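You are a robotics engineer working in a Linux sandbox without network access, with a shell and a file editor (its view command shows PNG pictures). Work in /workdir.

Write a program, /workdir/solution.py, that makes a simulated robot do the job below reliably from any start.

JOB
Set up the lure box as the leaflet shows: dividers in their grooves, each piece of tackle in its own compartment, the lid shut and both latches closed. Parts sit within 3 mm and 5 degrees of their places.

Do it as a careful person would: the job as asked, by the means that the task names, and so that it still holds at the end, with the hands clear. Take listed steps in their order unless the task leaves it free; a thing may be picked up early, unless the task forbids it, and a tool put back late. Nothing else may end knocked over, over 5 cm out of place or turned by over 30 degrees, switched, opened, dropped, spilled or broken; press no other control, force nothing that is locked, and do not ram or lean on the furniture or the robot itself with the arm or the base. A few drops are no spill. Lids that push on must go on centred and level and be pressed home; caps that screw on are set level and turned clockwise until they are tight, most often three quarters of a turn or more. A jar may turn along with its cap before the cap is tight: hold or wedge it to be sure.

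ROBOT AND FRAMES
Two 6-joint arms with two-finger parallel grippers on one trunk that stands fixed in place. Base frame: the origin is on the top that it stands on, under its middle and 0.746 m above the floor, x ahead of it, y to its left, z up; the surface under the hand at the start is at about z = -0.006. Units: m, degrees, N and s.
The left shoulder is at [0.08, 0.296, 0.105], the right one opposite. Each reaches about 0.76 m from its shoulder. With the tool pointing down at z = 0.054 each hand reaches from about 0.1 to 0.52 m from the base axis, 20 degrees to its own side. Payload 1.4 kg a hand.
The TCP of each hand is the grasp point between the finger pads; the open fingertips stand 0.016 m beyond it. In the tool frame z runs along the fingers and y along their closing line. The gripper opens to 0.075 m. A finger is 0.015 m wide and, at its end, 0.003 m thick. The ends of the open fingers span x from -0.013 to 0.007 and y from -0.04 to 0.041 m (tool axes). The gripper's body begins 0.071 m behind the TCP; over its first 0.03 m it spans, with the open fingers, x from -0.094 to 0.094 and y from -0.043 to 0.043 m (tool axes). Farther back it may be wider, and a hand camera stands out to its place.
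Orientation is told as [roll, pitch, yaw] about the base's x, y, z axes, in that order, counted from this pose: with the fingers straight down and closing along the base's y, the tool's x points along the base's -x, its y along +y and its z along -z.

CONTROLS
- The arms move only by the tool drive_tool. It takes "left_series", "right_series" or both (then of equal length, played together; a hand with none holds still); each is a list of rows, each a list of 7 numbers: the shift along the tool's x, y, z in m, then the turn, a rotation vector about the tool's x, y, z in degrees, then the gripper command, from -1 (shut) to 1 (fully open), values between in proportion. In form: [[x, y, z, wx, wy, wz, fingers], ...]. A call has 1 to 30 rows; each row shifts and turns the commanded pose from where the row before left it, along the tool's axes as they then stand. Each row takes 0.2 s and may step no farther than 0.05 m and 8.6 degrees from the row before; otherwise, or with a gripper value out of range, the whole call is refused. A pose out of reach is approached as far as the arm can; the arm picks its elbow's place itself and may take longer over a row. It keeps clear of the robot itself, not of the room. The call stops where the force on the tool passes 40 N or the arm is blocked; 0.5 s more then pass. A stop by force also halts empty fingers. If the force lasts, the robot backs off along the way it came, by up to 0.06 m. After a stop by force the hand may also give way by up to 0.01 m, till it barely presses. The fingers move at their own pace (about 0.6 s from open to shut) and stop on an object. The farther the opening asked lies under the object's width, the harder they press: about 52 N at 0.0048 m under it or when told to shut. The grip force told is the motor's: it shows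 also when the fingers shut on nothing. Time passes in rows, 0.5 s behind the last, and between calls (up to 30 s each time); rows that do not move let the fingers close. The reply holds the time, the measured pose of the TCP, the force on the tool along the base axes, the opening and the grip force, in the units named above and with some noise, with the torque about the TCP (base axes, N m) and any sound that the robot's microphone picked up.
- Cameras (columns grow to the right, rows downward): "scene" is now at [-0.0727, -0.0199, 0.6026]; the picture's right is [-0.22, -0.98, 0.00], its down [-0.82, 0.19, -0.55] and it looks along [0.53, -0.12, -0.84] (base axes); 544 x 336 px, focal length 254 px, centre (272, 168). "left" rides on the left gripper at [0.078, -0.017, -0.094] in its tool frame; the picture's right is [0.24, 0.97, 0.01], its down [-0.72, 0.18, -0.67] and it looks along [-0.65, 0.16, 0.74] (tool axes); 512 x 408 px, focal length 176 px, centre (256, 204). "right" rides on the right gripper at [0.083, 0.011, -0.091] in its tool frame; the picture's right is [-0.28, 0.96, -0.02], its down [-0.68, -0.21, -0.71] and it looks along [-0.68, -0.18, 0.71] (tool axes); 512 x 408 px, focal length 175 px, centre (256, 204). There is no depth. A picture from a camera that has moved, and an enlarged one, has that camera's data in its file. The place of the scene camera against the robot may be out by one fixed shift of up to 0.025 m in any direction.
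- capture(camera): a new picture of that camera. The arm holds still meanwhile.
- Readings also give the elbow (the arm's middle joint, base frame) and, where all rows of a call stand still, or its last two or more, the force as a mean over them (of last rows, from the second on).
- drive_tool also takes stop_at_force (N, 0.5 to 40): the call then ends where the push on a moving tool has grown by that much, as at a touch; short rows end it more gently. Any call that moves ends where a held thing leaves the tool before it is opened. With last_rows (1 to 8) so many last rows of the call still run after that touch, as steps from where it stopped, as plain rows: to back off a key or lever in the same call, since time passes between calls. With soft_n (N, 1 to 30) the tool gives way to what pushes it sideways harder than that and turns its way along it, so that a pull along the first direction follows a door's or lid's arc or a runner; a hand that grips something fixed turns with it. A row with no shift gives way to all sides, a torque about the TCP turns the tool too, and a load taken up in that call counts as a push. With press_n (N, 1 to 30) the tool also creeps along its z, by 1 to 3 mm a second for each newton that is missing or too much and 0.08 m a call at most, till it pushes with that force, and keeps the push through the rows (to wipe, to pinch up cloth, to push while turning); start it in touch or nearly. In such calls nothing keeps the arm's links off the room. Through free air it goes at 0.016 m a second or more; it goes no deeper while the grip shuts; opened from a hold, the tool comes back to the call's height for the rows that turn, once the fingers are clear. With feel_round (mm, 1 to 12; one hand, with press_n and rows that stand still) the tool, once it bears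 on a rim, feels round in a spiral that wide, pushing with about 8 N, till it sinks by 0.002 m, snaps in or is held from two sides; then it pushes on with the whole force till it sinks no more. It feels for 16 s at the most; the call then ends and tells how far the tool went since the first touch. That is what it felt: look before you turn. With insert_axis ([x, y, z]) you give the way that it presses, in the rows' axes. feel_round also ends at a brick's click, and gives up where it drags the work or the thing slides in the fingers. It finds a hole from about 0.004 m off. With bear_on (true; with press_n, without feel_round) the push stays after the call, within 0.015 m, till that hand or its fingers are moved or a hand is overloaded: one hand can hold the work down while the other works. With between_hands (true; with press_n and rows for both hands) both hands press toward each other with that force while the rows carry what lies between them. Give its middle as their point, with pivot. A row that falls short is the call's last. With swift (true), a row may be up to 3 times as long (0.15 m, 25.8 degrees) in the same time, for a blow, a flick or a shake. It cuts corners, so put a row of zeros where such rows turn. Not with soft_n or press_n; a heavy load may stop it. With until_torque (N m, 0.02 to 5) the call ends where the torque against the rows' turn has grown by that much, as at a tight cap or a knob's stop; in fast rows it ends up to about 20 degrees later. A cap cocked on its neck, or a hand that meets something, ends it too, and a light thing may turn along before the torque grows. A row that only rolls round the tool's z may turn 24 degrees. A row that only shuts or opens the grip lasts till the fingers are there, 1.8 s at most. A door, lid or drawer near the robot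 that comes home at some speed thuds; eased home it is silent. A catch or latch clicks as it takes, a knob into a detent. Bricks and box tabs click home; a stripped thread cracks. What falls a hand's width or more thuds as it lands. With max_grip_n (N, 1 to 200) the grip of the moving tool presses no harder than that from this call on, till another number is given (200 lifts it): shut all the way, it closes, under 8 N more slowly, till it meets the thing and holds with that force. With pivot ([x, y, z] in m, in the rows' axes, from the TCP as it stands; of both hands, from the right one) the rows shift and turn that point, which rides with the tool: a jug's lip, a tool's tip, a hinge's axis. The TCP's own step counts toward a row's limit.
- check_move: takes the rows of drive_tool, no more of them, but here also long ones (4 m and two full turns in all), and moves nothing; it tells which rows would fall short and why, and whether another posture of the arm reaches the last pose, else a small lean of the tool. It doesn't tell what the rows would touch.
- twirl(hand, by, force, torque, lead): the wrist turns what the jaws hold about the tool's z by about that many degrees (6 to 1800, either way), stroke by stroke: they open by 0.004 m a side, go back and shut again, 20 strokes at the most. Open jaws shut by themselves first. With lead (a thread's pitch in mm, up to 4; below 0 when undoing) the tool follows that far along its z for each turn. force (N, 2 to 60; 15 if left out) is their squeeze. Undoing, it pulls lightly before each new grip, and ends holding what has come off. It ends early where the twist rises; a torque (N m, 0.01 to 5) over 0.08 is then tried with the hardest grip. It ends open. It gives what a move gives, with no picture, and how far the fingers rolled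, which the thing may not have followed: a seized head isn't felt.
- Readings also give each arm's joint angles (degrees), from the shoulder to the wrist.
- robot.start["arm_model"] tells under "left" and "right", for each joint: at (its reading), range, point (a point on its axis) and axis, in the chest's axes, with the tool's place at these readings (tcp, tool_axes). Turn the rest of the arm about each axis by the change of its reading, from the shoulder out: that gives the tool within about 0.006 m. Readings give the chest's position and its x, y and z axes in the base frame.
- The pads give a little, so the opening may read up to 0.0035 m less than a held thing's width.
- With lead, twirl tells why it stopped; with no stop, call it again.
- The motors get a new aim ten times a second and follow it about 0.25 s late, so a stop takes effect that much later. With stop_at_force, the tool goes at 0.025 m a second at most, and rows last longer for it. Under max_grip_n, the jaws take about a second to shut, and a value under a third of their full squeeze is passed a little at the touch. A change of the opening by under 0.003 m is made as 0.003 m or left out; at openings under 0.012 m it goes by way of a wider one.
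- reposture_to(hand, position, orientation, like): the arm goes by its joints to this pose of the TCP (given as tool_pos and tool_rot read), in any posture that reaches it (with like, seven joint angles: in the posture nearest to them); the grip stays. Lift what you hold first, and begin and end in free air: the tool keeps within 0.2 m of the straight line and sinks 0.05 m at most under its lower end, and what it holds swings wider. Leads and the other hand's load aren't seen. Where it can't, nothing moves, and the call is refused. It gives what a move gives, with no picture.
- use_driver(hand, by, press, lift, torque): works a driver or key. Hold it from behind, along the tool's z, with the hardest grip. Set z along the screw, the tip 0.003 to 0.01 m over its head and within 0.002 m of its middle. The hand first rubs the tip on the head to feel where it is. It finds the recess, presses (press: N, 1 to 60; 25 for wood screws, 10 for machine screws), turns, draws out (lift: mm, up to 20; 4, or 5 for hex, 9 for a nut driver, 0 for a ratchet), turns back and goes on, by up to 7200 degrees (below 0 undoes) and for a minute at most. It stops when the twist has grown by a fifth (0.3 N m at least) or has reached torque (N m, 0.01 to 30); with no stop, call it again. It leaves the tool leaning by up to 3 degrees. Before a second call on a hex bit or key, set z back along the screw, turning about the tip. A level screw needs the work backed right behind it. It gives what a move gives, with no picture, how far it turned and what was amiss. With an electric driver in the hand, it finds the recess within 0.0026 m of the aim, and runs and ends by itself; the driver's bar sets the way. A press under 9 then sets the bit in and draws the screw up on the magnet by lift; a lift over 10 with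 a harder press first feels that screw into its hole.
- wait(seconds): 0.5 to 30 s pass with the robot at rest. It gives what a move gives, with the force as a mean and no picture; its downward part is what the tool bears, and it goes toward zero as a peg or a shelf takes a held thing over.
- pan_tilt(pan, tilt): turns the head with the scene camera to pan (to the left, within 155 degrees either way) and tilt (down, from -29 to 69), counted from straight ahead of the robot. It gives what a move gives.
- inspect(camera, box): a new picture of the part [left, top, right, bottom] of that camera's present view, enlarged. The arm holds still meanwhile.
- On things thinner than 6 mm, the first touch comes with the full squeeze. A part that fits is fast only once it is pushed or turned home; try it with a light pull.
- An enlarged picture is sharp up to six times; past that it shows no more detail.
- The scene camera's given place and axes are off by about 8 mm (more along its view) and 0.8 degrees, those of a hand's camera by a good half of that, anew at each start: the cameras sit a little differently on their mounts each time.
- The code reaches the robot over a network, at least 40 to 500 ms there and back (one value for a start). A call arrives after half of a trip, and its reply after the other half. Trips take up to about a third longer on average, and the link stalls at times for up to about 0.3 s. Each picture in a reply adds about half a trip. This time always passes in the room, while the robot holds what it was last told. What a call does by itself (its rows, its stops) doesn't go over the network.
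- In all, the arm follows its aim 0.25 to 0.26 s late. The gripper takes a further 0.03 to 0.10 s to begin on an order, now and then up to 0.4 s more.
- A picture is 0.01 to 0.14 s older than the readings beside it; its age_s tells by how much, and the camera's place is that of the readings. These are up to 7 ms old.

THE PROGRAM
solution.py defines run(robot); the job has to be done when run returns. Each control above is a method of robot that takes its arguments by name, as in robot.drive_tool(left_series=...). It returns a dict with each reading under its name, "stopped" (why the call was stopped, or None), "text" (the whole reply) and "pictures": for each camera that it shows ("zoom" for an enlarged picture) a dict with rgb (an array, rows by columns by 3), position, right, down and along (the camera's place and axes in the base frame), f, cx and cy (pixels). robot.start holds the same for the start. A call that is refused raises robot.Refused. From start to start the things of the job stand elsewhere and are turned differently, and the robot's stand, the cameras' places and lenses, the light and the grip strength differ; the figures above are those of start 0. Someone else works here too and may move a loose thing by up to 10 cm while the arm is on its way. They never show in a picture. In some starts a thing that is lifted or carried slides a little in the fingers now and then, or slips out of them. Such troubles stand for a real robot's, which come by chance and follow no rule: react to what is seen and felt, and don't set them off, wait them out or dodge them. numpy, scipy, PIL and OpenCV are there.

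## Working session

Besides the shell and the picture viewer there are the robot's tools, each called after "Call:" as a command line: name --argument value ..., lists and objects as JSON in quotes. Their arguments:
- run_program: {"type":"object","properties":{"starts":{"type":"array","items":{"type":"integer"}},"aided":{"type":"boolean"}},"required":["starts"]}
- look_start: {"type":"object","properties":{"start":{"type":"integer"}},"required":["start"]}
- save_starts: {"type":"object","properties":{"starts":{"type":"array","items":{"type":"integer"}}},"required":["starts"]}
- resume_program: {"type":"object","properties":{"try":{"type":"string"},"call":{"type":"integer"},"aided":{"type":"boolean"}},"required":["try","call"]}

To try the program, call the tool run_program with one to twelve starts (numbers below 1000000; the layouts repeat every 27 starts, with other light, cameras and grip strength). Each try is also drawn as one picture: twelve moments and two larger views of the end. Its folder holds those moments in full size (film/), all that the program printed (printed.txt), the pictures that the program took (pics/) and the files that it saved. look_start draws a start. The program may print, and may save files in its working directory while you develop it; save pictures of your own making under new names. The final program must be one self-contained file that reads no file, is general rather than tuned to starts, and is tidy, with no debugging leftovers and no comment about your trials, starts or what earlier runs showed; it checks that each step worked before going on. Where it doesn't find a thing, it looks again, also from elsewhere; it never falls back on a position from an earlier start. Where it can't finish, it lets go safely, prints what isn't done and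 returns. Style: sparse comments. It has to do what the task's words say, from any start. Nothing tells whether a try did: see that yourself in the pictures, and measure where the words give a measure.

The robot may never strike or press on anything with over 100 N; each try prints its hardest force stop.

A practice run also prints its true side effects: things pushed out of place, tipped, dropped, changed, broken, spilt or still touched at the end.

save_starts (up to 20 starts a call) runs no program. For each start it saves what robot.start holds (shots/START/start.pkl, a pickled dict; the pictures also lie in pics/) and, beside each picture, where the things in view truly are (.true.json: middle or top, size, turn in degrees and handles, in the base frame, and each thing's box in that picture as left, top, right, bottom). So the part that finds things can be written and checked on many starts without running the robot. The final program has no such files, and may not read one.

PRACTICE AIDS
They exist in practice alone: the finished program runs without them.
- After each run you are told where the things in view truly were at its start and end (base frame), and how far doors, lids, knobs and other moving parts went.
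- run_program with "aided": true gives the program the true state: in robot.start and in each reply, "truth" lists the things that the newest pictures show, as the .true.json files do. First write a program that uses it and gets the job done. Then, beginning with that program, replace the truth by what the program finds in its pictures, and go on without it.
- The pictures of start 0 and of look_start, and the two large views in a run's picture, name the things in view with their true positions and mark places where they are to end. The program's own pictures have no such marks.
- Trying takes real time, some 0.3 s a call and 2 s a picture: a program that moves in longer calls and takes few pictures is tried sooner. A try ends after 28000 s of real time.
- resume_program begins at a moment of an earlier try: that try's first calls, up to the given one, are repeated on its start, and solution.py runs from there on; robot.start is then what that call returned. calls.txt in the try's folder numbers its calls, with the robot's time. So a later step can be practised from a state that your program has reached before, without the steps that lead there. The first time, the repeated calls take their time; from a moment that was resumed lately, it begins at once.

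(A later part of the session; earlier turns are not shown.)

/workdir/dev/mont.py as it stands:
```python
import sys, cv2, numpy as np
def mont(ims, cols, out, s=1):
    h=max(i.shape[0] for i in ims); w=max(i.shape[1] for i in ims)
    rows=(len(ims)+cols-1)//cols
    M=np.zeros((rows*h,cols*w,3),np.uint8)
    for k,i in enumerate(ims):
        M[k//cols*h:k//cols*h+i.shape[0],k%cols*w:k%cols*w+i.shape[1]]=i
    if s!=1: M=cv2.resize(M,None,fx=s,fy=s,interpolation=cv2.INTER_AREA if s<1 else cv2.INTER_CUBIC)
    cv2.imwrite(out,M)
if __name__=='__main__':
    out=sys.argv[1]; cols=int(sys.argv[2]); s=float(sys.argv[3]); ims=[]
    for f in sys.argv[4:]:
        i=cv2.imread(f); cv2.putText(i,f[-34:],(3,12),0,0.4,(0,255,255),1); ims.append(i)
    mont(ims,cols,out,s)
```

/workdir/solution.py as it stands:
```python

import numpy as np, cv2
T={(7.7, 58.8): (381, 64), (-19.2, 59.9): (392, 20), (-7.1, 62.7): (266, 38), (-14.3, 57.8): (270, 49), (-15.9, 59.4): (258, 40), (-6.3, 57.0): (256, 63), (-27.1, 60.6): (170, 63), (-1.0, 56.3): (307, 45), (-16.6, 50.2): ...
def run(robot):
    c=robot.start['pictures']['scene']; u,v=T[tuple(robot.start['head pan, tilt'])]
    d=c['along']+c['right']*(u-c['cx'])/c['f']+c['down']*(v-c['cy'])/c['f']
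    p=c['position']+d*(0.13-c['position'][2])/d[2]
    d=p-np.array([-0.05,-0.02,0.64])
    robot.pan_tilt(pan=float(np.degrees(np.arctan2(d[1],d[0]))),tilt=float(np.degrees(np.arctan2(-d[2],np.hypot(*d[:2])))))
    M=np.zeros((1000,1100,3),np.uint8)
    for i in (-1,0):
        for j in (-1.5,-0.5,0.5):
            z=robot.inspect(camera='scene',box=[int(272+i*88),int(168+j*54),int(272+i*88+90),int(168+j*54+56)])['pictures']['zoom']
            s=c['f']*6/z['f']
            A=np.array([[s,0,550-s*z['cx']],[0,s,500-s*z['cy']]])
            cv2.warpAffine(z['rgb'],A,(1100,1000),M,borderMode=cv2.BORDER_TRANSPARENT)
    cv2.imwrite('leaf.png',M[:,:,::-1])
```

View /workdir/pics/a.png

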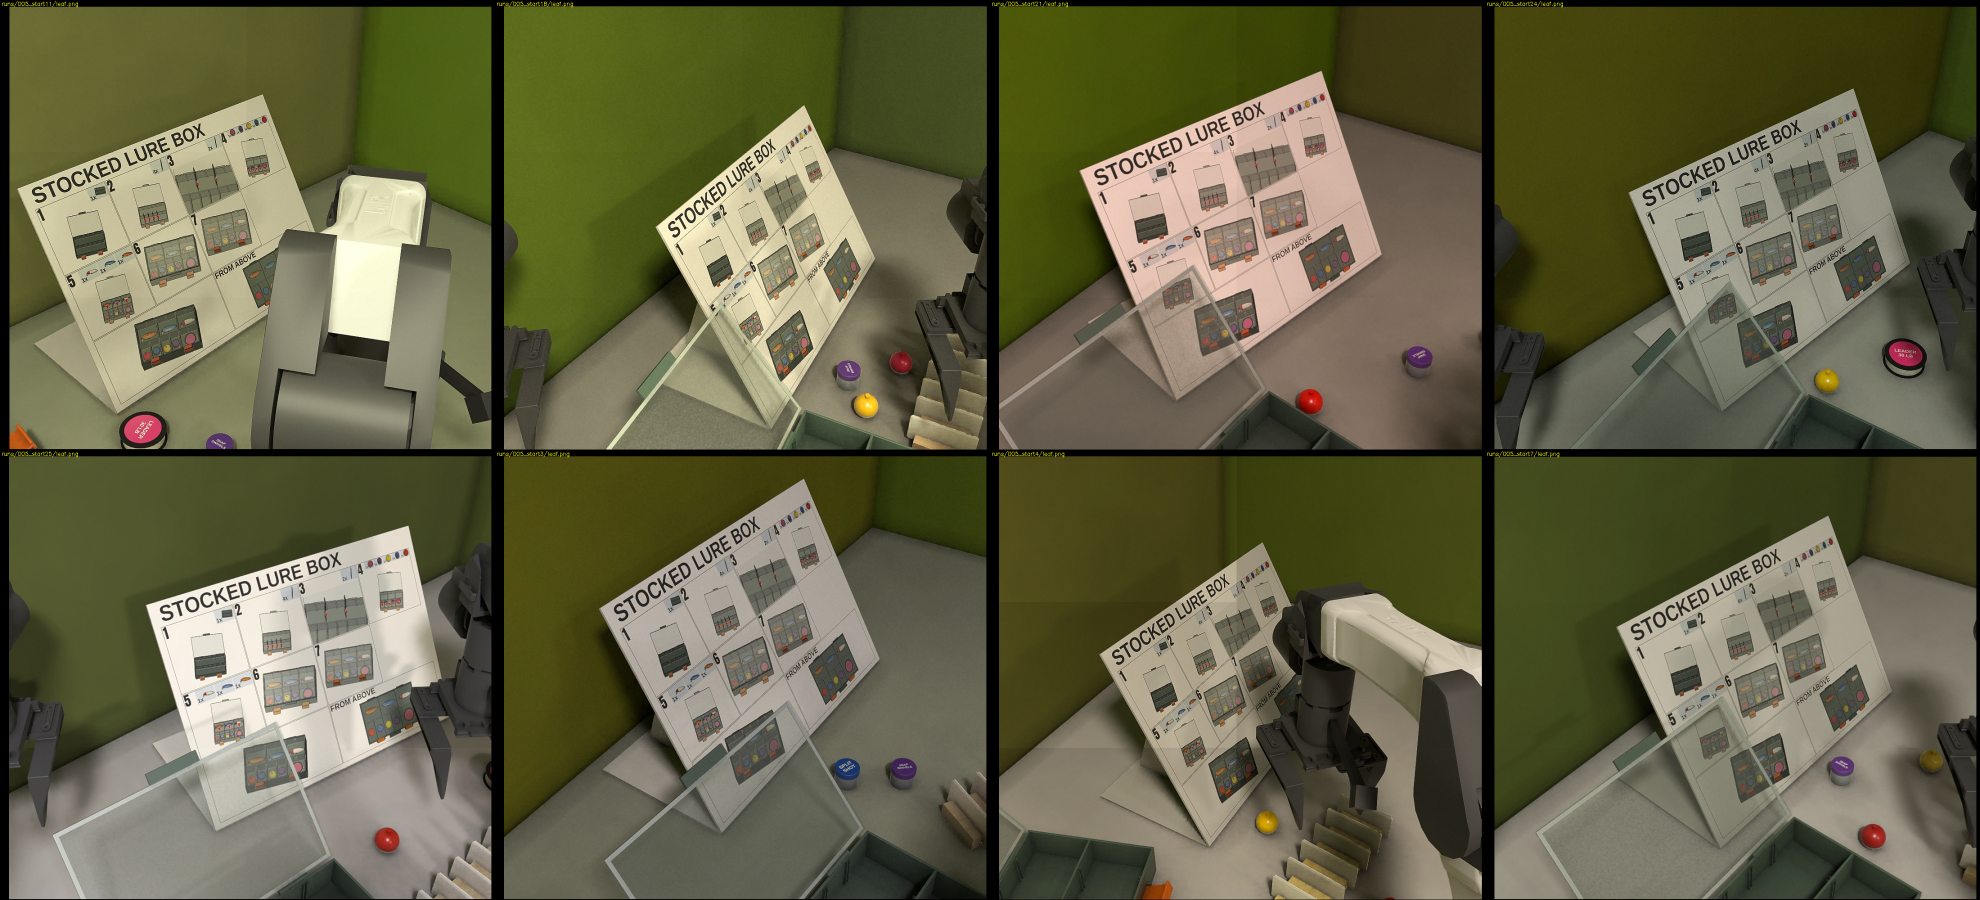

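View /workdir/runs/005_start21/leaf.png

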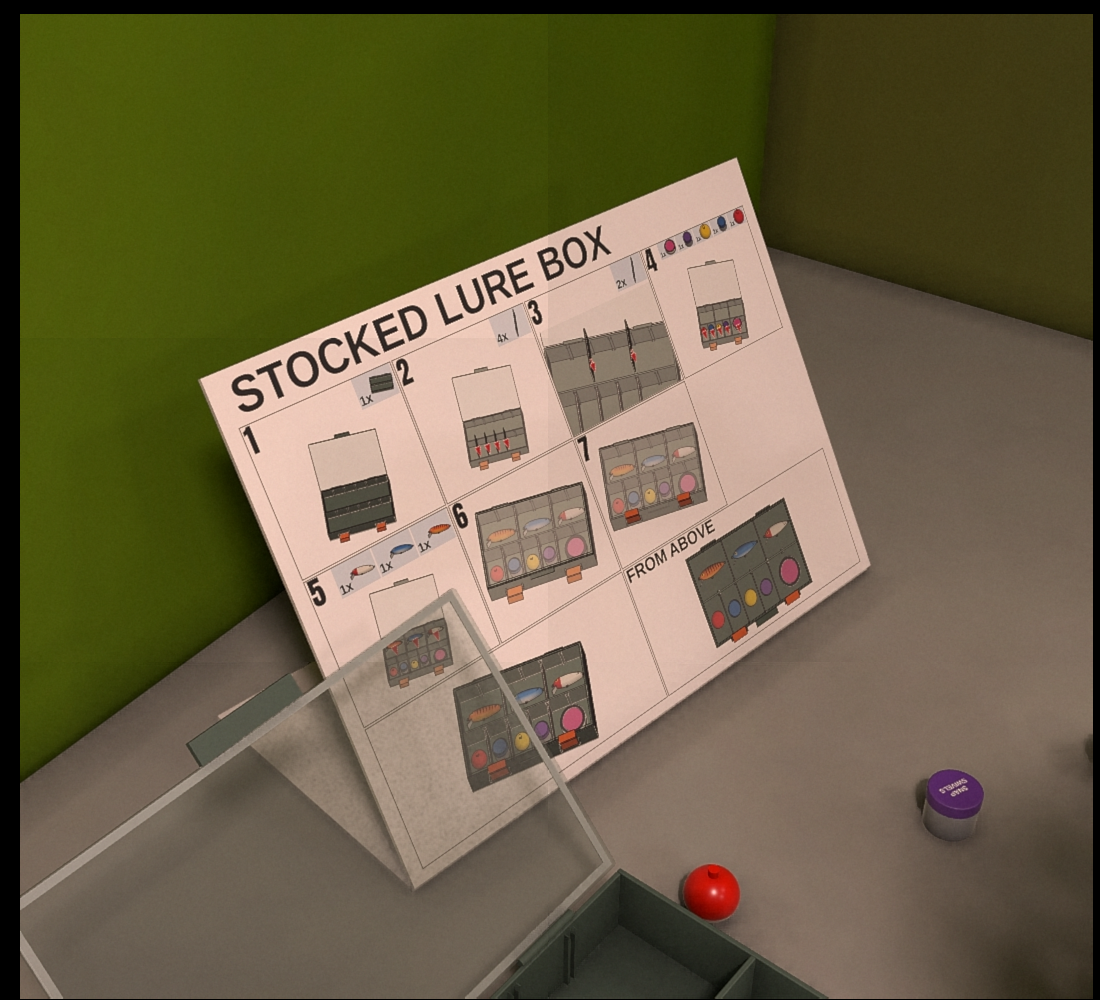

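```bash
cd /workdir; ls -la --time-style=full-iso runs/ | head -20; python3 - <<'E'
import pickle, numpy as np
np.set_printoptions(precision=4,suppress=True,linewidth=160)
for s in range(0,27):
    d=pickle.load(open(f'shots/{s}/start.pkl','rb'))
    o=[]
    for h in ('left','right'):
        m=d['arm_model'][h]; P=np.array(m['point']); A=np.array(m['axis']); R=np.array(m['tool_axes']).T; t=np.array(m['tcp'])
        c=d['pictures'][h]; p=np.array(d[h+'_tool_pos'])
        o+=[R.T@(c['position']-p), R.T@c['along'], c['f']]
        if s<3:
            n=A[1]; d4=np.cross(A[5],n); 
            q=m['at']; rad=np.cross(n,[0,0,1])
            u=P[3]-P[1]; f=P[4]-P[3]
            print(h, np.linalg.norm(u), np.degrees(np.arctan2(u@rad,u[2]))-q[1], np.linalg.norm(f), np.degrees(np.arctan2(f@rad,f[2]))-q[1]-q[3], (P[5]-P[4])@d4,(P[5]-P[4])@n, np.degrees(np.arctan2(A[5]@rad,A[5][2]))-q[1]-q[3]-q[4], R.T@(P[6]-t), R.T@(P[4]+d4*((P[5]-P[4])@d4)-t), t+[0,0,.105]-p)
    print(s,*o, d['pictures']['scene']['f'])
E
```

```text
total 48
drwxr-xr-x 12 agent agent 4096 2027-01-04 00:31:34.141317338 +0000 .
drwxr-xr-x  7 agent agent 4096 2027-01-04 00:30:35.486093410 +0000 ..
drwxr-xr-x  3 agent agent 4096 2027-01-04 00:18:59.555021591 +0000 002_start1
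drwxr-xr-x  4 agent agent 4096 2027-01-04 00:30:55.537315927 +0000 004_start0
drwxr-xr-x  4 agent agent 4096 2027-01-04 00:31:40.165317558 +0000 005_start11
drwxr-xr-x  4 agent agent 4096 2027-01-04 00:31:32.405317274 +0000 005_start18
drwxr-xr-x  4 agent agent 4096 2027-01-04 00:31:32.509317278 +0000 005_start21
drwxr-xr-x  4 agent agent 4096 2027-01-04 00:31:40.733317579 +0000 005_start24
drwxr-xr-x  4 agent agent 4096 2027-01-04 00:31:40.673317576 +0000 005_start25
drwxr-xr-x  4 agent agent 4096 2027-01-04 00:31:32.733317286 +0000 005_start3
drwxr-xr-x  4 agent agent 4096 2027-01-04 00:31:41.741317615 +0000 005_start4
drwxr-xr-x  4 agent agent 4096 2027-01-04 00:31:32.981317295 +0000 005_start7
left 0.26402539650571494 -0.02129857815177516 0.25228464083253266 -13.750531733158908 -0.07394225474999996 2.3829999999976463e-05 -89.99653228318006 [-0.044  -0.0001 -0.131 ] [-0.044  -0.0001 -0.1663] [0.0001 0.     0.0001]
right 0.2640353196070556 -0.0009885703943881552 0.2522285669784452 -13.758586108609279 0.07395813159600002 -2.868000000000974e-05 -269.99458174121287 [-0.044  0.    -0.131] [-0.044   0.     -0.1664] [0.     0.0001 0.0001]
0 [ 0.0794 -0.0161 -0.0944] [-0.6526  0.1538  0.7419] 176.3 [ 0.0826  0.0112 -0.0906] [-0.6839 -0.1862  0.7054] 174.7 253.7
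left 0.2640503739819355 -0.01609022207058075 0.2522416698327221 -13.751170357435726 -0.07401976083499998 3.499000000001211e-05 -89.99748096846075 [-0.0441 -0.     -0.131 ] [-0.044  -0.     -0.1663] [0.0001 0.0001 0.    ]
right 0.2640285022492837 -0.012635536643013978 0.252263750864051 -13.752917569779285 0.07401267859200003 -2.6699999999970413e-05 -269.99113821725774 [-0.044 -0.    -0.131] [-0.044   0.     -0.1664] [-0.0001  0.0001  0.0002]
1 [ 0.0849 -0.01   -0.0936] [-0.6576  0.1383  0.7405] 183.8 [ 0.0782  0.0147 -0.091 ] [-0.6003 -0.0991  0.7936] 187.6 245.9
left 0.26402306717406343 0.007141839843225917 0.25221215276033 -13.750107340572583 -0.07392414409900001 5.729999999985695e-06 -90.0011367401463 [-0.044 -0.    -0.131] [-0.044   0.     -0.1663] [-0.0002  0.0001 -0.    ]
right 0.2640461133968838 -0.007805205207631616 0.25224492066243864 -13.751376823027911 0.07400822600800003 3.622000000001133e-05 -270.00132556770086 [-0.0441  0.     -0.131 ] [-0.044  -0.     -0.1663] [ 0.      0.0002 -0.    ]
2 [ 0.079  -0.0154 -0.0911] [-0.6564  0.0921  0.7488] 204.6 [ 0.0843  0.0147 -0.0955] [-0.5853 -0.1301  0.8004] 175.3 200.9
3 [ 0.077  -0.0185 -0.0919] [-0.6092  0.0829  0.7887] 171.5 [ 0.0791  0.0157 -0.095 ] [-0.5707 -0.1415  0.8089] 206.0 266.2
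4 [ 0.0852 -0.0189 -0.0948] [-0.6781  0.1489  0.7199] 170.2 [ 0.0835  0.0103 -0.0939] [-0.659  -0.1102  0.744 ] 188.5 224.5
5 [ 0.0826 -0.0111 -0.0957] [-0.6518  0.1081  0.7507] 204.5 [ 0.0779  0.0174 -0.0946] [-0.6626 -0.0811  0.7445] 201.9 228.8
6 [ 0.0853 -0.0117 -0.0915] [-0.6773  0.0817  0.7312] 209.1 [ 0.084   0.0204 -0.0952] [-0.618  -0.0715  0.7828] 168.3 205.7
7 [ 0.0805 -0.0206 -0.095 ] [-0.6306  0.165   0.7586] 175.7 [ 0.0812  0.0158 -0.0904] [-0.5804 -0.1604  0.7984] 172.0 241.8
8 [ 0.0826 -0.0118 -0.0914] [-0.6592  0.0673  0.7489] 191.6 [ 0.0817  0.0155 -0.0927] [-0.6274 -0.1852  0.7563] 211.5 251.1
9 [ 0.0835 -0.0216 -0.0966] [-0.6769  0.1416  0.7223] 171.1 [ 0.0858  0.0132 -0.0947] [-0.6401 -0.1395  0.7556] 204.8 207.2
10 [ 0.0846 -0.0226 -0.0937] [-0.6597  0.0718  0.7481] 193.5 [ 0.0809  0.0193 -0.0939] [-0.6381 -0.1713  0.7507] 182.2 253.7
11 [ 0.085  -0.0117 -0.0955] [-0.6064  0.0644  0.7925] 191.8 [ 0.0846  0.0177 -0.0959] [-0.6524 -0.0885  0.7528] 212.7 265.1
12 [ 0.0792 -0.0197 -0.0924] [-0.7138  0.0817  0.6955] 170.7 [ 0.0766  0.0197 -0.0934] [-0.5755 -0.15    0.804 ] 208.5 238.1
13 [ 0.082  -0.0185 -0.0937] [-0.682   0.2059  0.7018] 206.6 [ 0.0808  0.0207 -0.0924] [-0.5972 -0.1097  0.7946] 192.1 258.4
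14 [ 0.0806 -0.0101 -0.094 ] [-0.6005  0.1036  0.793 ] 184.2 [ 0.0822  0.0196 -0.0943] [-0.6649 -0.0948  0.7408] 189.1 216.2
15 [ 0.087  -0.0119 -0.0967] [-0.6641  0.1718  0.7277] 180.4 [ 0.0765  0.0172 -0.0929] [-0.6774 -0.0954  0.7295] 172.5 276.4
16 [ 0.0836 -0.0124 -0.0907] [-0.609   0.0857  0.7884] 209.6 [ 0.082   0.022  -0.0958] [-0.6334 -0.1152  0.7652] 212.0 202.8
17 [ 0.0861 -0.0145 -0.0949] [-0.6365  0.1461  0.7572] 181.3 [ 0.0844  0.0126 -0.0955] [-0.687  -0.2066  0.6967] 180.8 220.7
18 [ 0.0875 -0.0149 -0.0952] [-0.7012  0.1169  0.7034] 179.9 [ 0.0822  0.0208 -0.0948] [-0.5999 -0.0907  0.795 ] 182.3 228.0
19 [ 0.0832 -0.0109 -0.0924] [-0.6132  0.1287  0.7794] 194.6 [ 0.0802  0.022  -0.0939] [-0.6648 -0.125   0.7365] 198.4 247.9
20 [ 0.0796 -0.0172 -0.093 ] [-0.6762  0.2043  0.7078] 183.5 [ 0.0822  0.0216 -0.0941] [-0.6234 -0.1944  0.7572] 169.6 233.7
21 [ 0.075  -0.0174 -0.0908] [-0.585   0.116   0.8026] 192.6 [ 0.0807  0.0196 -0.0911] [-0.6651 -0.1246  0.7362] 201.5 247.9
22 [ 0.082  -0.0109 -0.0939] [-0.6033  0.1383  0.7854] 187.5 [ 0.0766  0.0158 -0.092 ] [-0.7107 -0.0811  0.6988] 193.6 211.0
23 [ 0.0833 -0.0169 -0.093 ] [-0.6706  0.0766  0.7379] 185.4 [ 0.0825  0.0116 -0.092 ] [-0.6071 -0.1662  0.7771] 205.1 231.7
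24 [ 0.0763 -0.019  -0.0911] [-0.6889  0.1436  0.7106] 177.5 [ 0.0847  0.0192 -0.0934] [-0.6342 -0.1268  0.7626] 200.4 222.5
25 [ 0.075  -0.0188 -0.0907] [-0.6931  0.1938  0.6942] 209.6 [ 0.0744  0.0152 -0.0911] [-0.6965 -0.0843  0.7126] 175.0 231.1
26 [ 0.0792 -0.0171 -0.0919] [-0.6775  0.1502  0.7201] 197.1 [ 0.0855  0.0164 -0.0932] [-0.5806 -0.1096  0.8068] 195.6 243.4
```

```bash
cd /workdir; cat > dev/p0_core.py <<'E'
"""Stocks the lure box as its leaflet shows, then shuts the lid and both latches."""
import cv2
import numpy as np
from scipy import ndimage
from scipy.optimize import least_squares
from scipy.spatial.transform import Rotation

rad, deg, norm = np.radians, np.degrees, np.linalg.norm
UP = np.array([0.0, 0.0, 1.0])
DOWN = np.diag([-1.0, 1.0, -1.0])


# ---------------------------------------------------------------- geometry

def rot(v):
    return cv2.Rodrigues(np.asarray(v, float))[0]


def rotvec(R):
    return Rotation.from_matrix(R).as_rotvec()


def rx(a):
    return rot([rad(a), 0, 0])


def ry(a):
    return rot([0, rad(a), 0])


def rz(a):
    return rot([0, 0, rad(a)])


def unit(v):
    v = np.asarray(v, float)
    return v / (norm(v, axis=-1, keepdims=True) + 1e-12)


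def wrap(a, period=360.0):
    return (a + period / 2) % period - period / 2


def pose(p=(0, 0, 0), R=None):
    T = np.eye(4)
    T[:3, 3] = p
    if R is not None:
        T[:3, :3] = R
    return T


def inv(T):
    return pose(-T[:3, :3].T @ T[:3, 3], T[:3, :3].T)


def apply(T, p):
    return np.asarray(p, float) @ T[:3, :3].T + T[:3, 3]


def shifted(T, d):
    return pose(T[:3, 3] + d, T[:3, :3])


def nudged(T, x):
    """T shifted by x[:3] and turned about its own origin by x[3:], both in the outer axes."""
    return pose(T[:3, 3] + x[:3], rot(x[3:6]) @ T[:3, :3])


def gap(A, B):
    """The nudge that takes A to B."""
    return np.r_[B[:3, 3] - A[:3, 3], rotvec(B[:3, :3] @ A[:3, :3].T)]


def yaw_of(T):
    return deg(np.arctan2(T[1, 0], T[0, 0]))


# ---------------------------------------------------------------- kinematics

ARM_BASE = {'left': np.array([0.06, 0.3, 0.105]), 'right': np.array([0.06, -0.3, 0.105])}
SHOULDER, UPPER, FORE, FORE_BEND, WRIST = 0.02, 0.26403, 0.25225, 13.75, 0.074
FLANGE = np.array([0.044, 0.0, 0.1663])
Q_LOW = np.array([-148.0, -88, 2, -88, -88, -118])
Q_HIGH = np.array([148.0, 118, 175, 88, 88, 118])


def chain(side, q):
    """The tool's pose, and a point on each joint's axis with that axis."""
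    Z = rz(q[0])
    out, across = Z[:, 0], Z[:, 1]

    def link(a):
        return np.sin(rad(a)) * out + np.cos(rad(a)) * UP

    shoulder = ARM_BASE[side] + SHOULDER * out
    elbow = shoulder + UPPER * link(q[1])
    wrist = elbow + FORE * link(q[1] + q[2] - FORE_BEND)
    knuckle = wrist + WRIST * link(q[1] + q[2] + q[3])
    R4 = Z @ ry(q[1] + q[2] + q[3])
    R = R4 @ rx(q[4]) @ rz(q[5])
    points = np.array([ARM_BASE[side], shoulder, elbow, wrist, knuckle, knuckle])
    axes = np.array([UP, across, across, across, R4[:, 0], R[:, 2]])
    return pose(knuckle + R @ FLANGE, R), points, axes


def fk(side, q):
    return chain(side, q)[0]


def ik(side, T):
    """Joint angles for a tool pose, or None where the arm is too short."""
    R = T[:3, :3]
    k = T[:3, 3] - R @ FLANGE - ARM_BASE[side]
    q0 = deg(np.arctan2(k[1], k[0]))
    L = rz(-q0) @ R
    pitch = deg(np.arctan2(L[0, 2], L[2, 2])) % 360
    M = ry(-pitch) @ L
    r = np.hypot(k[0], k[1]) - SHOULDER - WRIST * np.sin(rad(pitch))
    h = k[2] - WRIST * np.cos(rad(pitch))
    c = (r * r + h * h - UPPER ** 2 - FORE ** 2) / (2 * UPPER * FORE)
    if abs(c) > 1:
        return None
    bend = np.arccos(c)
    q1 = deg(np.arctan2(r, h) - np.arctan2(FORE * np.sin(bend), UPPER + FORE * c))
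    q2 = deg(bend) + FORE_BEND
    return np.array([q0, q1, q2, pitch - q1 - q2, deg(np.arctan2(-M[1, 2], M[2, 2])),
                     deg(np.arctan2(-M[0, 1], M[0, 0]))])


def read_pose(reply, side):
    a = reply[side + '_tool_rot']
    return pose(reply[side + '_tool_pos'], rz(a[2]) @ ry(a[1]) @ rx(a[0]) @ DOWN)

E
cat > dev/logwrap.py <<'E'


class Logged:
    def __init__(self, robot):
        import pickle
        self._r, self.start, self.Refused, self.n = robot, robot.start, robot.Refused, 0
        self._f = open('log.pkl', 'wb'); self._p = pickle
        self._put('start', {}, robot.start)

    def _put(self, name, kw, r):
        d = dict(r)
        d['pictures'] = {k: {a: b for a, b in v.items() if a != 'rgb'} for k, v in r.get('pictures', {}).items()}
        self._p.dump((self.n, name, kw, d), self._f); self._f.flush()

    def note(self, name, **kw):
        self._p.dump((self.n, 'note:' + name, kw, {}), self._f); self._f.flush()

    def __getattr__(self, name):
        def call(**kw):
            self.n += 1
            r = getattr(self._r, name)(**kw)
            self._put(name, kw, r)
            return r
        return call
E
cat > dev/rd.py <<'E'
import pickle, glob, cv2, numpy as np
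np.set_printoptions(precision=4,suppress=True,linewidth=170)
def load(run):
    out=[]
    with open(f'/workdir/runs/{run}/log.pkl','rb') as f:
        while True:
            try: out.append(pickle.load(f))
            except EOFError: break
    return out
def pic(run,n,L=None,name=None):
    L=L or load(run)
    for k,nm,kw,d in L:
        if k==n and d.get('pictures'):
            c=name or list(d['pictures'])[0]
            p=dict(d['pictures'][c]); p['rgb']=cv2.imread(f'/workdir/runs/{run}/pics/{n:03d}_{c}.png')[:,:,::-1].copy(); p['camera']=kw.get('camera',c)
            return p
def last_reading(L,n):
    r=None
    for k,nm,kw,d in L:
        if k<=n and 'left_tool_pos' in d: r=d
    return r
E
cat > dev/probe2.py <<'E'

class A0:
    def __init__(s, robot, side):
        s.robot, s.side = robot, side
        s.cmd = read_pose(robot.start, side); s.g = 1.0; s.last = robot.start
    def rows(s, T, step=0.03, turn=8):
        x = gap(s.cmd, T); n = int(max(1, np.ceil(norm(x[:3]) / step), np.ceil(deg(norm(x[3:])) / turn)))
        A0_ = s.cmd; out = []
        for k in range(1, n + 1):
            B = nudged(A0_, x * k / n); D = inv(s.cmd) @ B
            out.append([*map(float, D[:3, 3]), *map(float, deg(rotvec(D[:3, :3]))), float(s.g)]); s.cmd = B
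        return out
    def go(s, T, step=0.03, turn=8, tag='', **kw):
        rows = s.rows(T, step, turn)
        for i in range(0, len(rows), 30):
            r = s.robot.drive_tool(**{s.side + '_series': rows[i:i + 30]}, **kw)
        s.last = r; M = read_pose(r, s.side); e = gap(s.cmd, M)
        qc, qm = ik(s.side, s.cmd), ik(s.side, M)
        print(s.robot.n, tag, r['time_s'], r['stopped'], np.round(e[:3] * 1e3, 1), np.round(deg(e[3:]), 1), 'dq', None if qc is None or qm is None else np.round(qm - qc, 2), 'F', r[s.side + '_wrist_force'], 'w', r[s.side+'_gripper_width'], list(r['pictures']))
        s.robot.note('cmd', side=s.side, T=s.cmd)
        return r

def proj(c, p):
    d = np.array(p) - c['position']; z = d @ c['along']
    return c['cx'] + c['f'] * (d @ c['right']) / z, c['cy'] + c['f'] * (d @ c['down']) / z

def zoom(robot, cam, c, p, k):
    H, W = c['rgb'].shape[:2]; u, v = proj(c, p); w, h = W / k, H / k
    u = np.clip(u, w / 2, W - w / 2); v = np.clip(v, h / 2, H - h / 2)
    return robot.inspect(camera=cam, box=[int(u - w / 2), int(v - h / 2), int(u + w / 2), int(v + h / 2)])
E
cat > dev/r2.py <<'E'

def run(robot):
    np.set_printoptions(suppress=True, linewidth=200)
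    robot = Logged(robot); R = A0(robot, 'right'); L = A0(robot, 'left')
    for i in range(3): r = R.go(R.cmd, tag='zero')
    print(r['text'])
    T = pose([0.33, -0.30, 0.12], rz(0) @ DOWN)
    R.go(T, tag='move')
    for i in range(2): R.go(R.cmd, tag='zero')
    robot.wait(seconds=3); R.go(R.cmd, tag='zero')
    for ax in range(3):
        for sg in (1, 1, 1, 1, 1, -1, -1, -1, -1, -1):
            d = np.zeros(3); d[ax] = sg * 0.0015
            R.go(shifted(R.cmd, d), tag='step%d %+d' % (ax, sg))
    print(robot.check_move(right_series=[[-0.3, 0, 0, 0, 0, 0, 1]])['text'])
    T = pose([0.36, -0.12, 0.13], rz(94) @ DOWN)
    R.go(T, tag='move')
    c = robot.capture(camera='right')['pictures']['right']
    c = robot.capture(camera='scene')['pictures']['scene']
    zoom(robot, 'scene', c, apply(T, [-0.01, 0, -0.05]), 3)
    T = pose([0.60, -0.21, 0.14], rz(80) @ DOWN @ ry(-10))
    T = pose([0.60, -0.21, 0.14], ry(-35) @ rz(80) @ DOWN)
    R.go(T, tag='move')
    c = robot.capture(camera='right')['pictures']['right']
E
cat dev/p0_core.py dev/logwrap.py dev/probe2.py dev/r2.py > solution.py
```

```text
(no output)
```

Call:
run_program --starts '[0]' --aided true

```text
start 0: the program ran to its end; ended at 48 s after 45 calls; force stops 0; side effects: none; picture: runs/006_start0/film.png
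truly, at the start (base frame, m): lure box middle [0.358, -0.045, 0.017], turned 4.0 degrees; divider middle [0.463, -0.333, 0.02], turned -30.0 degrees; divider middle [0.492, -0.35, 0.02], turned -30.0 degrees; divider middle [0.522, -0.367, 0.02], turned -30.0 degrees; divider middle [0.551, -0.384, 0.02], turned -30.0 degrees; divider middle [0.581, -0.401, 0.02], turned -30.0 degrees; divider middle [0.621, -0.397, 0.02], turned -29.0 degrees; round bobber middle [0.33, -0.441, 0.011], turned -35.0 degrees; split shot tub middle [0.531, -0.217, 0.008], turned -176.0 degrees; round bobber middle [0.707, -0.245, 0.011], turned 85.0 degrees; swivel tub middle [0.627, -0.259, 0.008], turned 138.0 degrees; leader spool middle [0.226, -0.245, 0.003], turned -155.0 degrees; small crankbait middle [0.168, 0.064, 0.003], turned -3.0 degrees; small crankbait middle [0.096, 0.1, 0.003], turned -145.0 degrees; small crankbait middle [0.101, -0.046, 0.003], turned 1.0 degrees; lure box lid middle [0.348, 0.101, 0.105], turned to 130.0 degrees (shut 0.0, open 130.0)
truly, at the end (base frame, m): lure box middle [0.358, -0.045, 0.017], turned 4.0 degrees; divider middle [0.463, -0.333, 0.02], turned -30.0 degrees; divider middle [0.492, -0.35, 0.02], turned -30.0 degrees; divider middle [0.522, -0.367, 0.02], turned -30.0 degrees; divider middle [0.551, -0.384, 0.02], turned -30.0 degrees; divider middle [0.581, -0.401, 0.02], turned -30.0 degrees; divider middle [0.621, -0.397, 0.02], turned -29.0 degrees; split shot tub middle [0.531, -0.217, 0.008], turned -176.0 degrees; round bobber middle [0.707, -0.245, 0.011], turned 85.0 degrees; swivel tub middle [0.627, -0.259, 0.008], turned 138.0 degrees; leader spool middle [0.226, -0.245, 0.003], turned -155.0 degrees; small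 crankbait middle [0.168, 0.064, 0.003], turned -3.0 degrees; small crankbait middle [0.096, 0.1, 0.003], turned -145.0 degrees; small crankbait middle [0.101, -0.046, 0.003], turned 1.0 degrees; lure box lid middle [0.348, 0.101, 0.105], turned to 130.0 degrees (shut 0.0, open 130.0); right lure box latch middle [0.44, -0.142, 0.022], turned to 70.0 degrees (shut 0.0, open 70.0)
truly, parts that move: lure box lid turns from 0 (shut) to 130 (open) degrees: 130 at the start, 130 to 130 on the way, 130 at the end; left lure box latch turns from 0 (shut) to 70 (open) degrees: 70 at the start, 70 to 70 on the way, 70 at the end; right lure box latch turns from 0 (shut) to 70 (open) degrees: 70 at the start, 70 to 70 on the way, 70 at the end
5] F [5.6, -1.0, 2.2] w 0.0749 []
23 step1 +1 26.1 None [ 1.4 -2.  -0.2] [ 0.3  0.3 -0. ] dq [-0.53  0.57 -0.57  0.29 -0.3  -0.53] F [5.3, -0.6, 2.6] w 0.0749 []
24 step1 -1 27.1 None [ 1.3 -0.6 -0.4] [ 0.3  0.4 -0.1] dq [-0.29  0.65 -0.6   0.34 -0.31 -0.19] F [5.1, 0.0, 2.3] w 0.0749 []
25 step1 -1 28.0 None [ 1.   0.4 -0.6] [ 0.3  0.4 -0.1] dq [-0.11  0.59 -0.48  0.29 -0.31 -0.01] F [3.9, 0.2, 1.5] w 0.0749 []
26 step1 -1 28.9 None [ 1.1  1.1 -0.7] [ 0.3  0.4 -0.3] dq [-0.01  0.61 -0.49  0.27 -0.31  0.29] F [4.0, -0.1, 1.3] w 0.0749 []
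27 step1 -1 29.9 None [ 1.1  2.2 -0.7] [ 0.3  0.4 -0.3] dq [ 0.2   0.61 -0.49  0.27 -0.31  0.5 ] F [3.3, 1.2, 0.2] w 0.0749 []
28 step1 -1 30.9 None [ 1.   3.5 -0.9] [ 0.3  0.4 -0.2] dq [ 0.45  0.59 -0.42  0.22 -0.3   0.65] F [3.8, 0.8, 0.9] w 0.0749 []
29 step2 +1 31.8 None [ 0.9  3.4 -2.4] [ 0.3  0.5 -0.1] dq [ 0.44  0.67 -0.15 -0.02 -0.3   0.54] F [2.8, 0.7, 0.5] w 0.0749 []
30 step2 +1 32.8 None [ 0.7  3.4 -3.8] [ 0.3  0.5 -0.1] dq [ 0.44  0.63  0.22 -0.35 -0.3   0.54] F [2.1, 1.7, 0.2] w 0.0749 []
31 step2 +1 33.7 None [ 0.5  3.3 -5.3] [ 0.3  0.6 -0.1] dq [ 0.43  0.68  0.52 -0.6  -0.31  0.53] F [0.2, 1.1, -1.8] w 0.0749 []
32 step2 +1 34.6 None [ 0.3  3.1 -6.5] [ 0.3  0.6 -0.1] dq [ 0.39  0.63  0.84 -0.88 -0.31  0.49] F [-1.4, 0.9, -2.8] w 0.0749 []
33 step2 +1 35.6 None [-0.4  3.1 -7.7] [ 0.3  0.8 -0.1] dq [ 0.39  0.66  1.12 -0.98 -0.31  0.49] F [-0.8, 1.5, -3.1] w 0.0749 []
34 step2 -1 36.5 None [-0.4  2.9 -6.3] [ 0.3  0.8 -0.1] dq [ 0.35  0.66  0.8  -0.66 -0.31  0.45] F [-1.4, 2.3, -2.1] w 0.0749 []
35 step2 -1 37.4 None [-0.2  2.6 -4.8] [ 0.3  0.8 -0.1] dq [ 0.3   0.71  0.41 -0.32 -0.31  0.4 ] F [-0.4, 1.6, -2.6] w 0.0749 []
36 step2 -1 38.4 None [ 0.   2.6 -3.4] [ 0.3  0.8 -0.1] dq [ 0.3   0.75  0.04  0.01 -0.31  0.4 ] F [0.2, 1.4, -1.2] w 0.0749 []
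37 step2 -1 39.3 None [-0.1  2.6 -2. ] [ 0.3  0.7 -0.1] dq [ 0.3   0.63 -0.16  0.23 -0.3   0.4 ] F [2.5, 1.8, 1.1] w 0.0749 []
38 step2 -1 40.2 None [ 0.   2.6 -0.5] [ 0.3  0.7 -0.1] dq [ 0.3   0.65 -0.52  0.57 -0.3   0.4 ] F [4.4, 1.6, 2.4] w 0.0749 []
right hand would fall short: row 1 (row 1: joint 4 at its end (1 is at the shoulder); short by 0.178 m and 0.0 degrees; no clear posture reaches the last pose from here)
40 move 43.6 None [-3.1 -0.4  1.6] [ 0.9 -0.5 -2.5] dq [-0.13 -1.17  1.11 -0.87 -0.44  2.38] F [-5.6, -4.9, -3.2] w 0.0749 []
44 move 47.2 None [-12.5   2.8  -1.5] [0.4 1.9 0. ] dq [ 0.49 -1.29  1.39  1.8  -0.51  0.9 ] F [-9.4, -2.8, -3.8] w 0.0749 []
```

```bash
cd /workdir; head -48 runs/006_start0/printed.txt | cut -c1-170; python3 dev/mont.py pics/a.png 2 1.4 runs/006_start0/pics/04*.png
```

```text
1 zero 0.9 None [0.  0.1 0. ] [ 0.  -0.   0.1] dq [ 0.02 -0.03  0.03 -0.    0.   -0.08] F [-0.3, 0.0, -0.3] w 0.0749 []
2 zero 1.8 None [0.  0.1 0. ] [ 0.  -0.   0.1] dq [ 0.02 -0.03  0.03 -0.    0.   -0.08] F [-0.4, -0.5, -0.2] w 0.0749 []
3 zero 2.8 None [0.  0.1 0. ] [ 0.  -0.   0.1] dq [ 0.02 -0.03  0.03 -0.    0.   -0.08] F [0.1, -0.4, -0.4] w 0.0749 []
time_s: 2.8
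left_tool_pos: [0.3874, 0.2199, 0.1373]
left_tool_rot: [-0.6, 0.3, -0.5]
left_wrist_force: [-0.2, -0.2, 0.1]
left_mean force: [0.23, -0.05, -0.11]
left_torque: [-0.01, 0.0, -0.01]
left_gripper_width: 0.0749
left_grip_force: 0.1
left_joint angles: [12.0, 24.9, 0.0, 71.4, 83.9, 89.4, 11.4]
left_elbow: [0.1879, 0.2731, 0.345]
right_tool_pos: [0.1913, -0.5245, 0.1248]
right_tool_rot: [0.4, 1.0, -0.3]
right_wrist_force: [0.1, -0.4, -0.4]
right_mean force: [0.23, -0.17, -0.02]
right_torque: [0.0, 0.01, -0.03]
right_gripper_width: 0.0749
right_grip_force: 0.1
right_joint angles: [-51.7, 3.7, 0.0, 101.0, 76.3, 90.6, -51.4]
right_elbow: [0.0829, -0.3291, 0.368]
right joints allow a turn about the tool's z of: [180.0, -60.0]
chest position: [0.0, 0.0, 0.105]
chest axes: [[1.0, 0.0, 0.0], [0.0, 1.0, 0.0], [0.0, 0.0, 1.0]]
head pan, tilt: [-12.8, 56.9]
4 move 5.3 None [-7.4 -3.5  0.3] [0.3 0.5 1.4] dq [-0.61 -1.15  1.35  0.31 -0.28 -2.01] F [-6.0, -0.2, -3.3] w 0.0749 []
5 zero 6.2 None [-6.5 -1.6  0.6] [ 0.3  0.4 -0. ] dq [-0.46 -1.05  1.15  0.3  -0.3  -0.46] F [-6.4, -1.5, -2.2] w 0.0749 []
6 zero 7.2 None [-6.5 -1.6  0.6] [ 0.3  0.4 -0. ] dq [-0.46 -1.05  1.15  0.3  -0.3  -0.46] F [-6.3, -1.4, -2.4] w 0.0749 []
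8 zero 11.8 None [-6.5 -1.6  0.6] [ 0.3  0.4 -0. ] dq [-0.46 -1.05  1.15  0.3  -0.3  -0.46] F [-6.7, -0.2, -3.2] w 0.0749 []
9 step0 +1 12.7 None [-6.  -1.7  1. ] [ 0.3  0.2 -0. ] dq [-0.48 -1.13  1.12  0.21 -0.3  -0.48] F [-6.6, -0.6, -2.1] w 0.0749 []
10 step0 +1 13.7 None [-6.1 -1.7  0.1] [ 0.3  0.4 -0. ] dq [-0.47 -0.97  1.18  0.19 -0.3  -0.47] F [-6.0, -1.8, -2.4] w 0.0749 []
11 step0 +1 14.7 None [-5.6 -1.6  0.4] [ 0.3  0.2 -0. ] dq [-0.45 -1.04  1.17  0.08 -0.3  -0.45] F [-5.7, -0.7, -3.5] w 0.0749 []
12 step0 +1 15.6 None [-4.6 -1.8  0.8] [ 0.3  0.1 -0. ] dq [-0.48 -0.92  0.92  0.1  -0.3  -0.48] F [-6.2, -0.4, -3.3] w 0.0749 []
13 step0 +1 16.6 None [-4.2 -1.6  1. ] [ 0.3 -0.   0. ] dq [-0.45 -0.92  0.87  0.06 -0.3  -0.45] F [-6.6, -0.3, -2.4] w 0.0749 []
14 step0 -1 17.6 None [-2.7 -1.6  1.1] [ 0.3 -0.   0. ] dq [-0.45 -0.59  0.45  0.14 -0.3  -0.45] F [-3.9, -0.1, -2.0] w 0.0749 []
15 step0 -1 18.5 None [-1.1 -1.6  1.1] [ 0.3 -0.1  0. ] dq [-0.45 -0.34  0.13  0.11 -0.3  -0.45] F [-0.7, -1.2, 0.7] w 0.0749 []
16 step0 -1 19.4 None [ 0.3 -1.5  1.1] [ 0.3 -0.1 -0.1] dq [-0.44 -0.03 -0.23  0.16 -0.3  -0.34] F [1.3, -0.2, 0.2] w 0.0749 []
17 step0 -1 20.4 None [ 1.9 -1.6  1.1] [ 0.3 -0.1 -0.1] dq [-0.46  0.32 -0.65  0.22 -0.3  -0.36] F [3.5, -1.2, 1.7] w 0.0749 []
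18 step0 -1 21.3 None [ 2.  -1.7 -0.1] [ 0.3  0.2 -0.1] dq [-0.48  0.63 -0.67  0.25 -0.3  -0.38] F [4.9, -1.3, 2.7] w 0.0749 []
19 step1 +1 22.2 None [ 1.9 -3.   0. ] [ 0.3  0.2 -0.1] dq [-0.72  0.6  -0.67  0.27 -0.3  -0.62] F [4.6, -2.5, 1.2] w 0.0749 []
20 step1 +1 23.2 None [ 1.4 -3.1 -0.4] [ 0.3  0.3 -0.1] dq [-0.74  0.58 -0.54  0.26 -0.3  -0.64] F [4.2, -1.6, 2.3] w 0.0749 []
21 step1 +1 24.3 None [ 1.6 -1.9 -0.3] [ 0.3  0.3 -0. ] dq [-0.51  0.62 -0.61  0.28 -0.3  -0.51] F [5.7, -0.5, 1.8] w 0.0749 []
22 step1 +1 25.2 None [ 1.5 -2.1 -0.3] [ 0.3  0.3 -0. ] dq [-0.55  0.6  -0.58  0.28 -0.3  -0.55] F [5.6, -1.0, 2.2] w 0.0749 []
23 step1 +1 26.1 None [ 1.4 -2.  -0.2] [ 0.3  0.3 -0. ] dq [-0.53  0.57 -0.57  0.29 -0.3  -0.53] F [5.3, -0.6, 2.6] w 0.0749 []
24 step1 -1 27.1 None [ 1.3 -0.6 -0.4] [ 0.3  0.4 -0.1] dq [-0.29  0.65 -0.6   0.34 -0.31 -0.19] F [5.1, 0.0, 2.3] w 0.0749 []
25 step1 -1 28.0 None [ 1.   0.4 -0.6] [ 0.3  0.4 -0.1] dq [-0.11  0.59 -0.48  0.29 -0.31 -0.01] F [3.9, 0.2, 1.5] w 0.0749 []
26 step1 -1 28.9 None [ 1.1  1.1 -0.7] [ 0.3  0.4 -0.3] dq [-0.01  0.61 -0.49  0.27 -0.31  0.29] F [4.0, -0.1, 1.3] w 0.0749 []
```

View /workdir/pics/a.png

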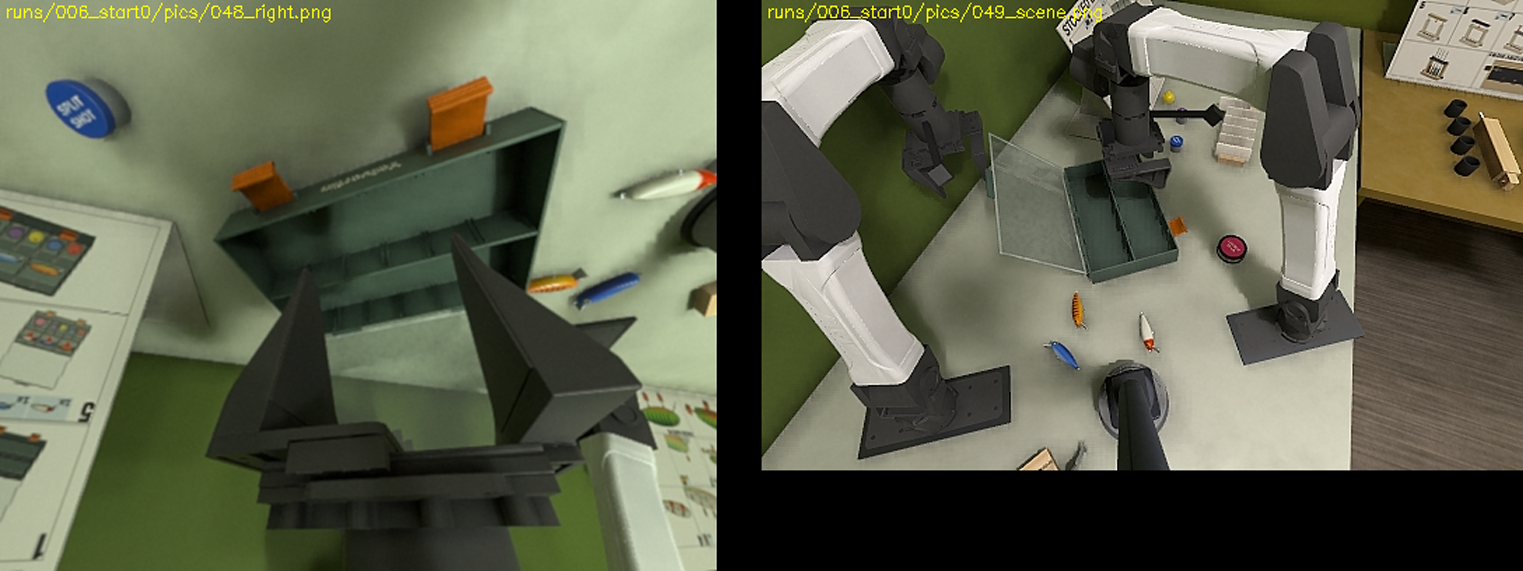

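```bash
cd /workdir; ls runs/006_start0/pics/*.png; cat > dev/rd.py <<'E'
import pickle, glob, cv2, numpy as np, os
np.set_printoptions(precision=4,suppress=True,linewidth=170)
class P(dict):
    def __missing__(s,k):
        if k=='rgb': s['rgb']=cv2.imread(s['file'])[:,:,::-1].copy(); return s['rgb']
        raise KeyError(k)
def load(run):
    out=[]; d0=f'/workdir/runs/{run}'
    files=sorted((f for f in glob.glob(d0+'/pics/*.png') if not os.path.basename(f).startswith('000_')),key=lambda f:int(os.path.basename(f).split('_')[0])); i=0
    last=None
    with open(d0+'/log.pkl','rb') as f:
        while True:
            try: n,nm,kw,d=pickle.load(f)
            except Exception: break
            if 'left_tool_pos' in d: last=d
            for c in list(d.get('pictures',{})):
                p=P(d['pictures'][c]); p['camera']=kw.get('camera',c); p['n']=n; p['reading']=last; p['kind']=c
                if nm=='start': p['file']=f'{d0}/pics/000_{c}.png'
                else: p['file']=files[i] if i<len(files) else None; i+=1
                d['pictures'][c]=p
            out.append((n,nm,kw,d))
    return out
def pics(L): return [p for n,nm,kw,d in L for p in d.get('pictures',{}).values()]
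E
cat > dev/r2.py <<'E'

def run(robot):
    np.set_printoptions(suppress=True, linewidth=200)
    robot = Logged(robot); R = A0(robot, 'right'); L = A0(robot, 'left')
    B = pose([0.358,-0.045,-0.006], rz(4))
    def cap(n): return robot.capture(camera=n)['pictures'][n]
    def tiles(cam, x0,y0,nx,ny,k):
        w,h=(512/k,408/k)
        for i in range(nx):
            for j in range(ny):
                robot.inspect(camera=cam, box=[int(x0+i*(w-2)),int(y0+j*(h-2)),int(x0+i*(w-2)+w),int(y0+j*(h-2)+h)])
    T = pose([0.40, -0.30, 0.12], rz(-30) @ DOWN); R.go(T); R.go(T)
    c=cap('right'); zoom(robot,'right',c,[0.463,-0.333,0.02],4)
    T = pose([0.48, -0.28, 0.10], rz(60) @ DOWN); R.go(T); R.go(T)
    c=cap('right'); zoom(robot,'right',c,[0.47,-0.335,0.02],3)
    T = pose([0.60, -0.21, 0.14], ry(-25) @ rz(80) @ DOWN); R.go(T); R.go(T)
    c=cap('right')
    T = pose([0.55, -0.22, 0.20], rz(60)@ ry(-30) @ rz(-20)@DOWN); R.go(T); R.go(T)
    c=cap('right'); zoom(robot,'right',c,[0.62,-0.10,0.07],3);zoom(robot,'right',c,[0.70,-0.16,0.07],3)
    T = pose([0.36, -0.12, 0.13], rz(94) @ DOWN); R.go(T)
    T = pose([0.355, -0.02, 0.10], rz(94) @ DOWN); R.go(T); R.go(T)
    c=cap('right'); tiles('right',0,0,3,2,3)
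    zoom(robot,'right',c,apply(B,[0,-0.085,0.045]),6); zoom(robot,'right',c,apply(B,[0,0,0.035]),6); zoom(robot,'right',c,apply(B,[0,0.085,0.035]),6)
    T = pose([0.355, 0.02, 0.13], rz(94) @ ry(-25)@DOWN); R.go(T); R.go(T)
    c=cap('right'); zoom(robot,'right',c,apply(B,[0,0,0.035]),6); zoom(robot,'right',c,[0.344,0.16,0.175],3)
    T = pose([0.36, -0.12, 0.13], rz(60) @ DOWN); R.go(T)
    T = pose([0.25, -0.17, 0.10], rz(4) @ DOWN); R.go(T)
    T = pose([0.22, -0.16, 0.065], rz(4) @ DOWN); R.go(T); R.go(T)
    c=cap('right'); zoom(robot,'right',c,apply(B,[-0.075,-0.102,0.028]),5)
    T = pose([0.25, -0.17, 0.14], rz(4) @ DOWN); R.go(T)
    robot.pan_tilt(pan=-25,tilt=45)
    for Rm in (rz(60)@ry(-90)@DOWN, rz(60)@ry(-90)@DOWN@rz(45), rz(60)@ry(-90)@DOWN@rz(-45), rz(60)@ry(-90)@DOWN@rz(-110), rz(120)@ry(-130)@DOWN):
        T = pose([0.26, 0.02, 0.36], Rm) if Rm[2,2]<0.3 else pose([0.15, -0.03, 0.42], Rm)
        print(ik('right',T))
        R.go(T); R.go(T)
        c=cap('scene'); zoom(robot,'scene',c,apply(T,[0,0,-0.07]),2); zoom(robot,'scene',c,apply(T,[-0.02,0,-0.025]),4)
E
cat dev/p0_core.py dev/logwrap.py dev/probe2.py dev/r2.py > solution.py
```

```text
runs/006_start0/pics/000_left.png
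runs/006_start0/pics/000_right.png
runs/006_start0/pics/000_scene.png
runs/006_start0/pics/048_right.png
runs/006_start0/pics/049_scene.png
runs/006_start0/pics/050_zoom.png
runs/006_start0/pics/052_right.png
```

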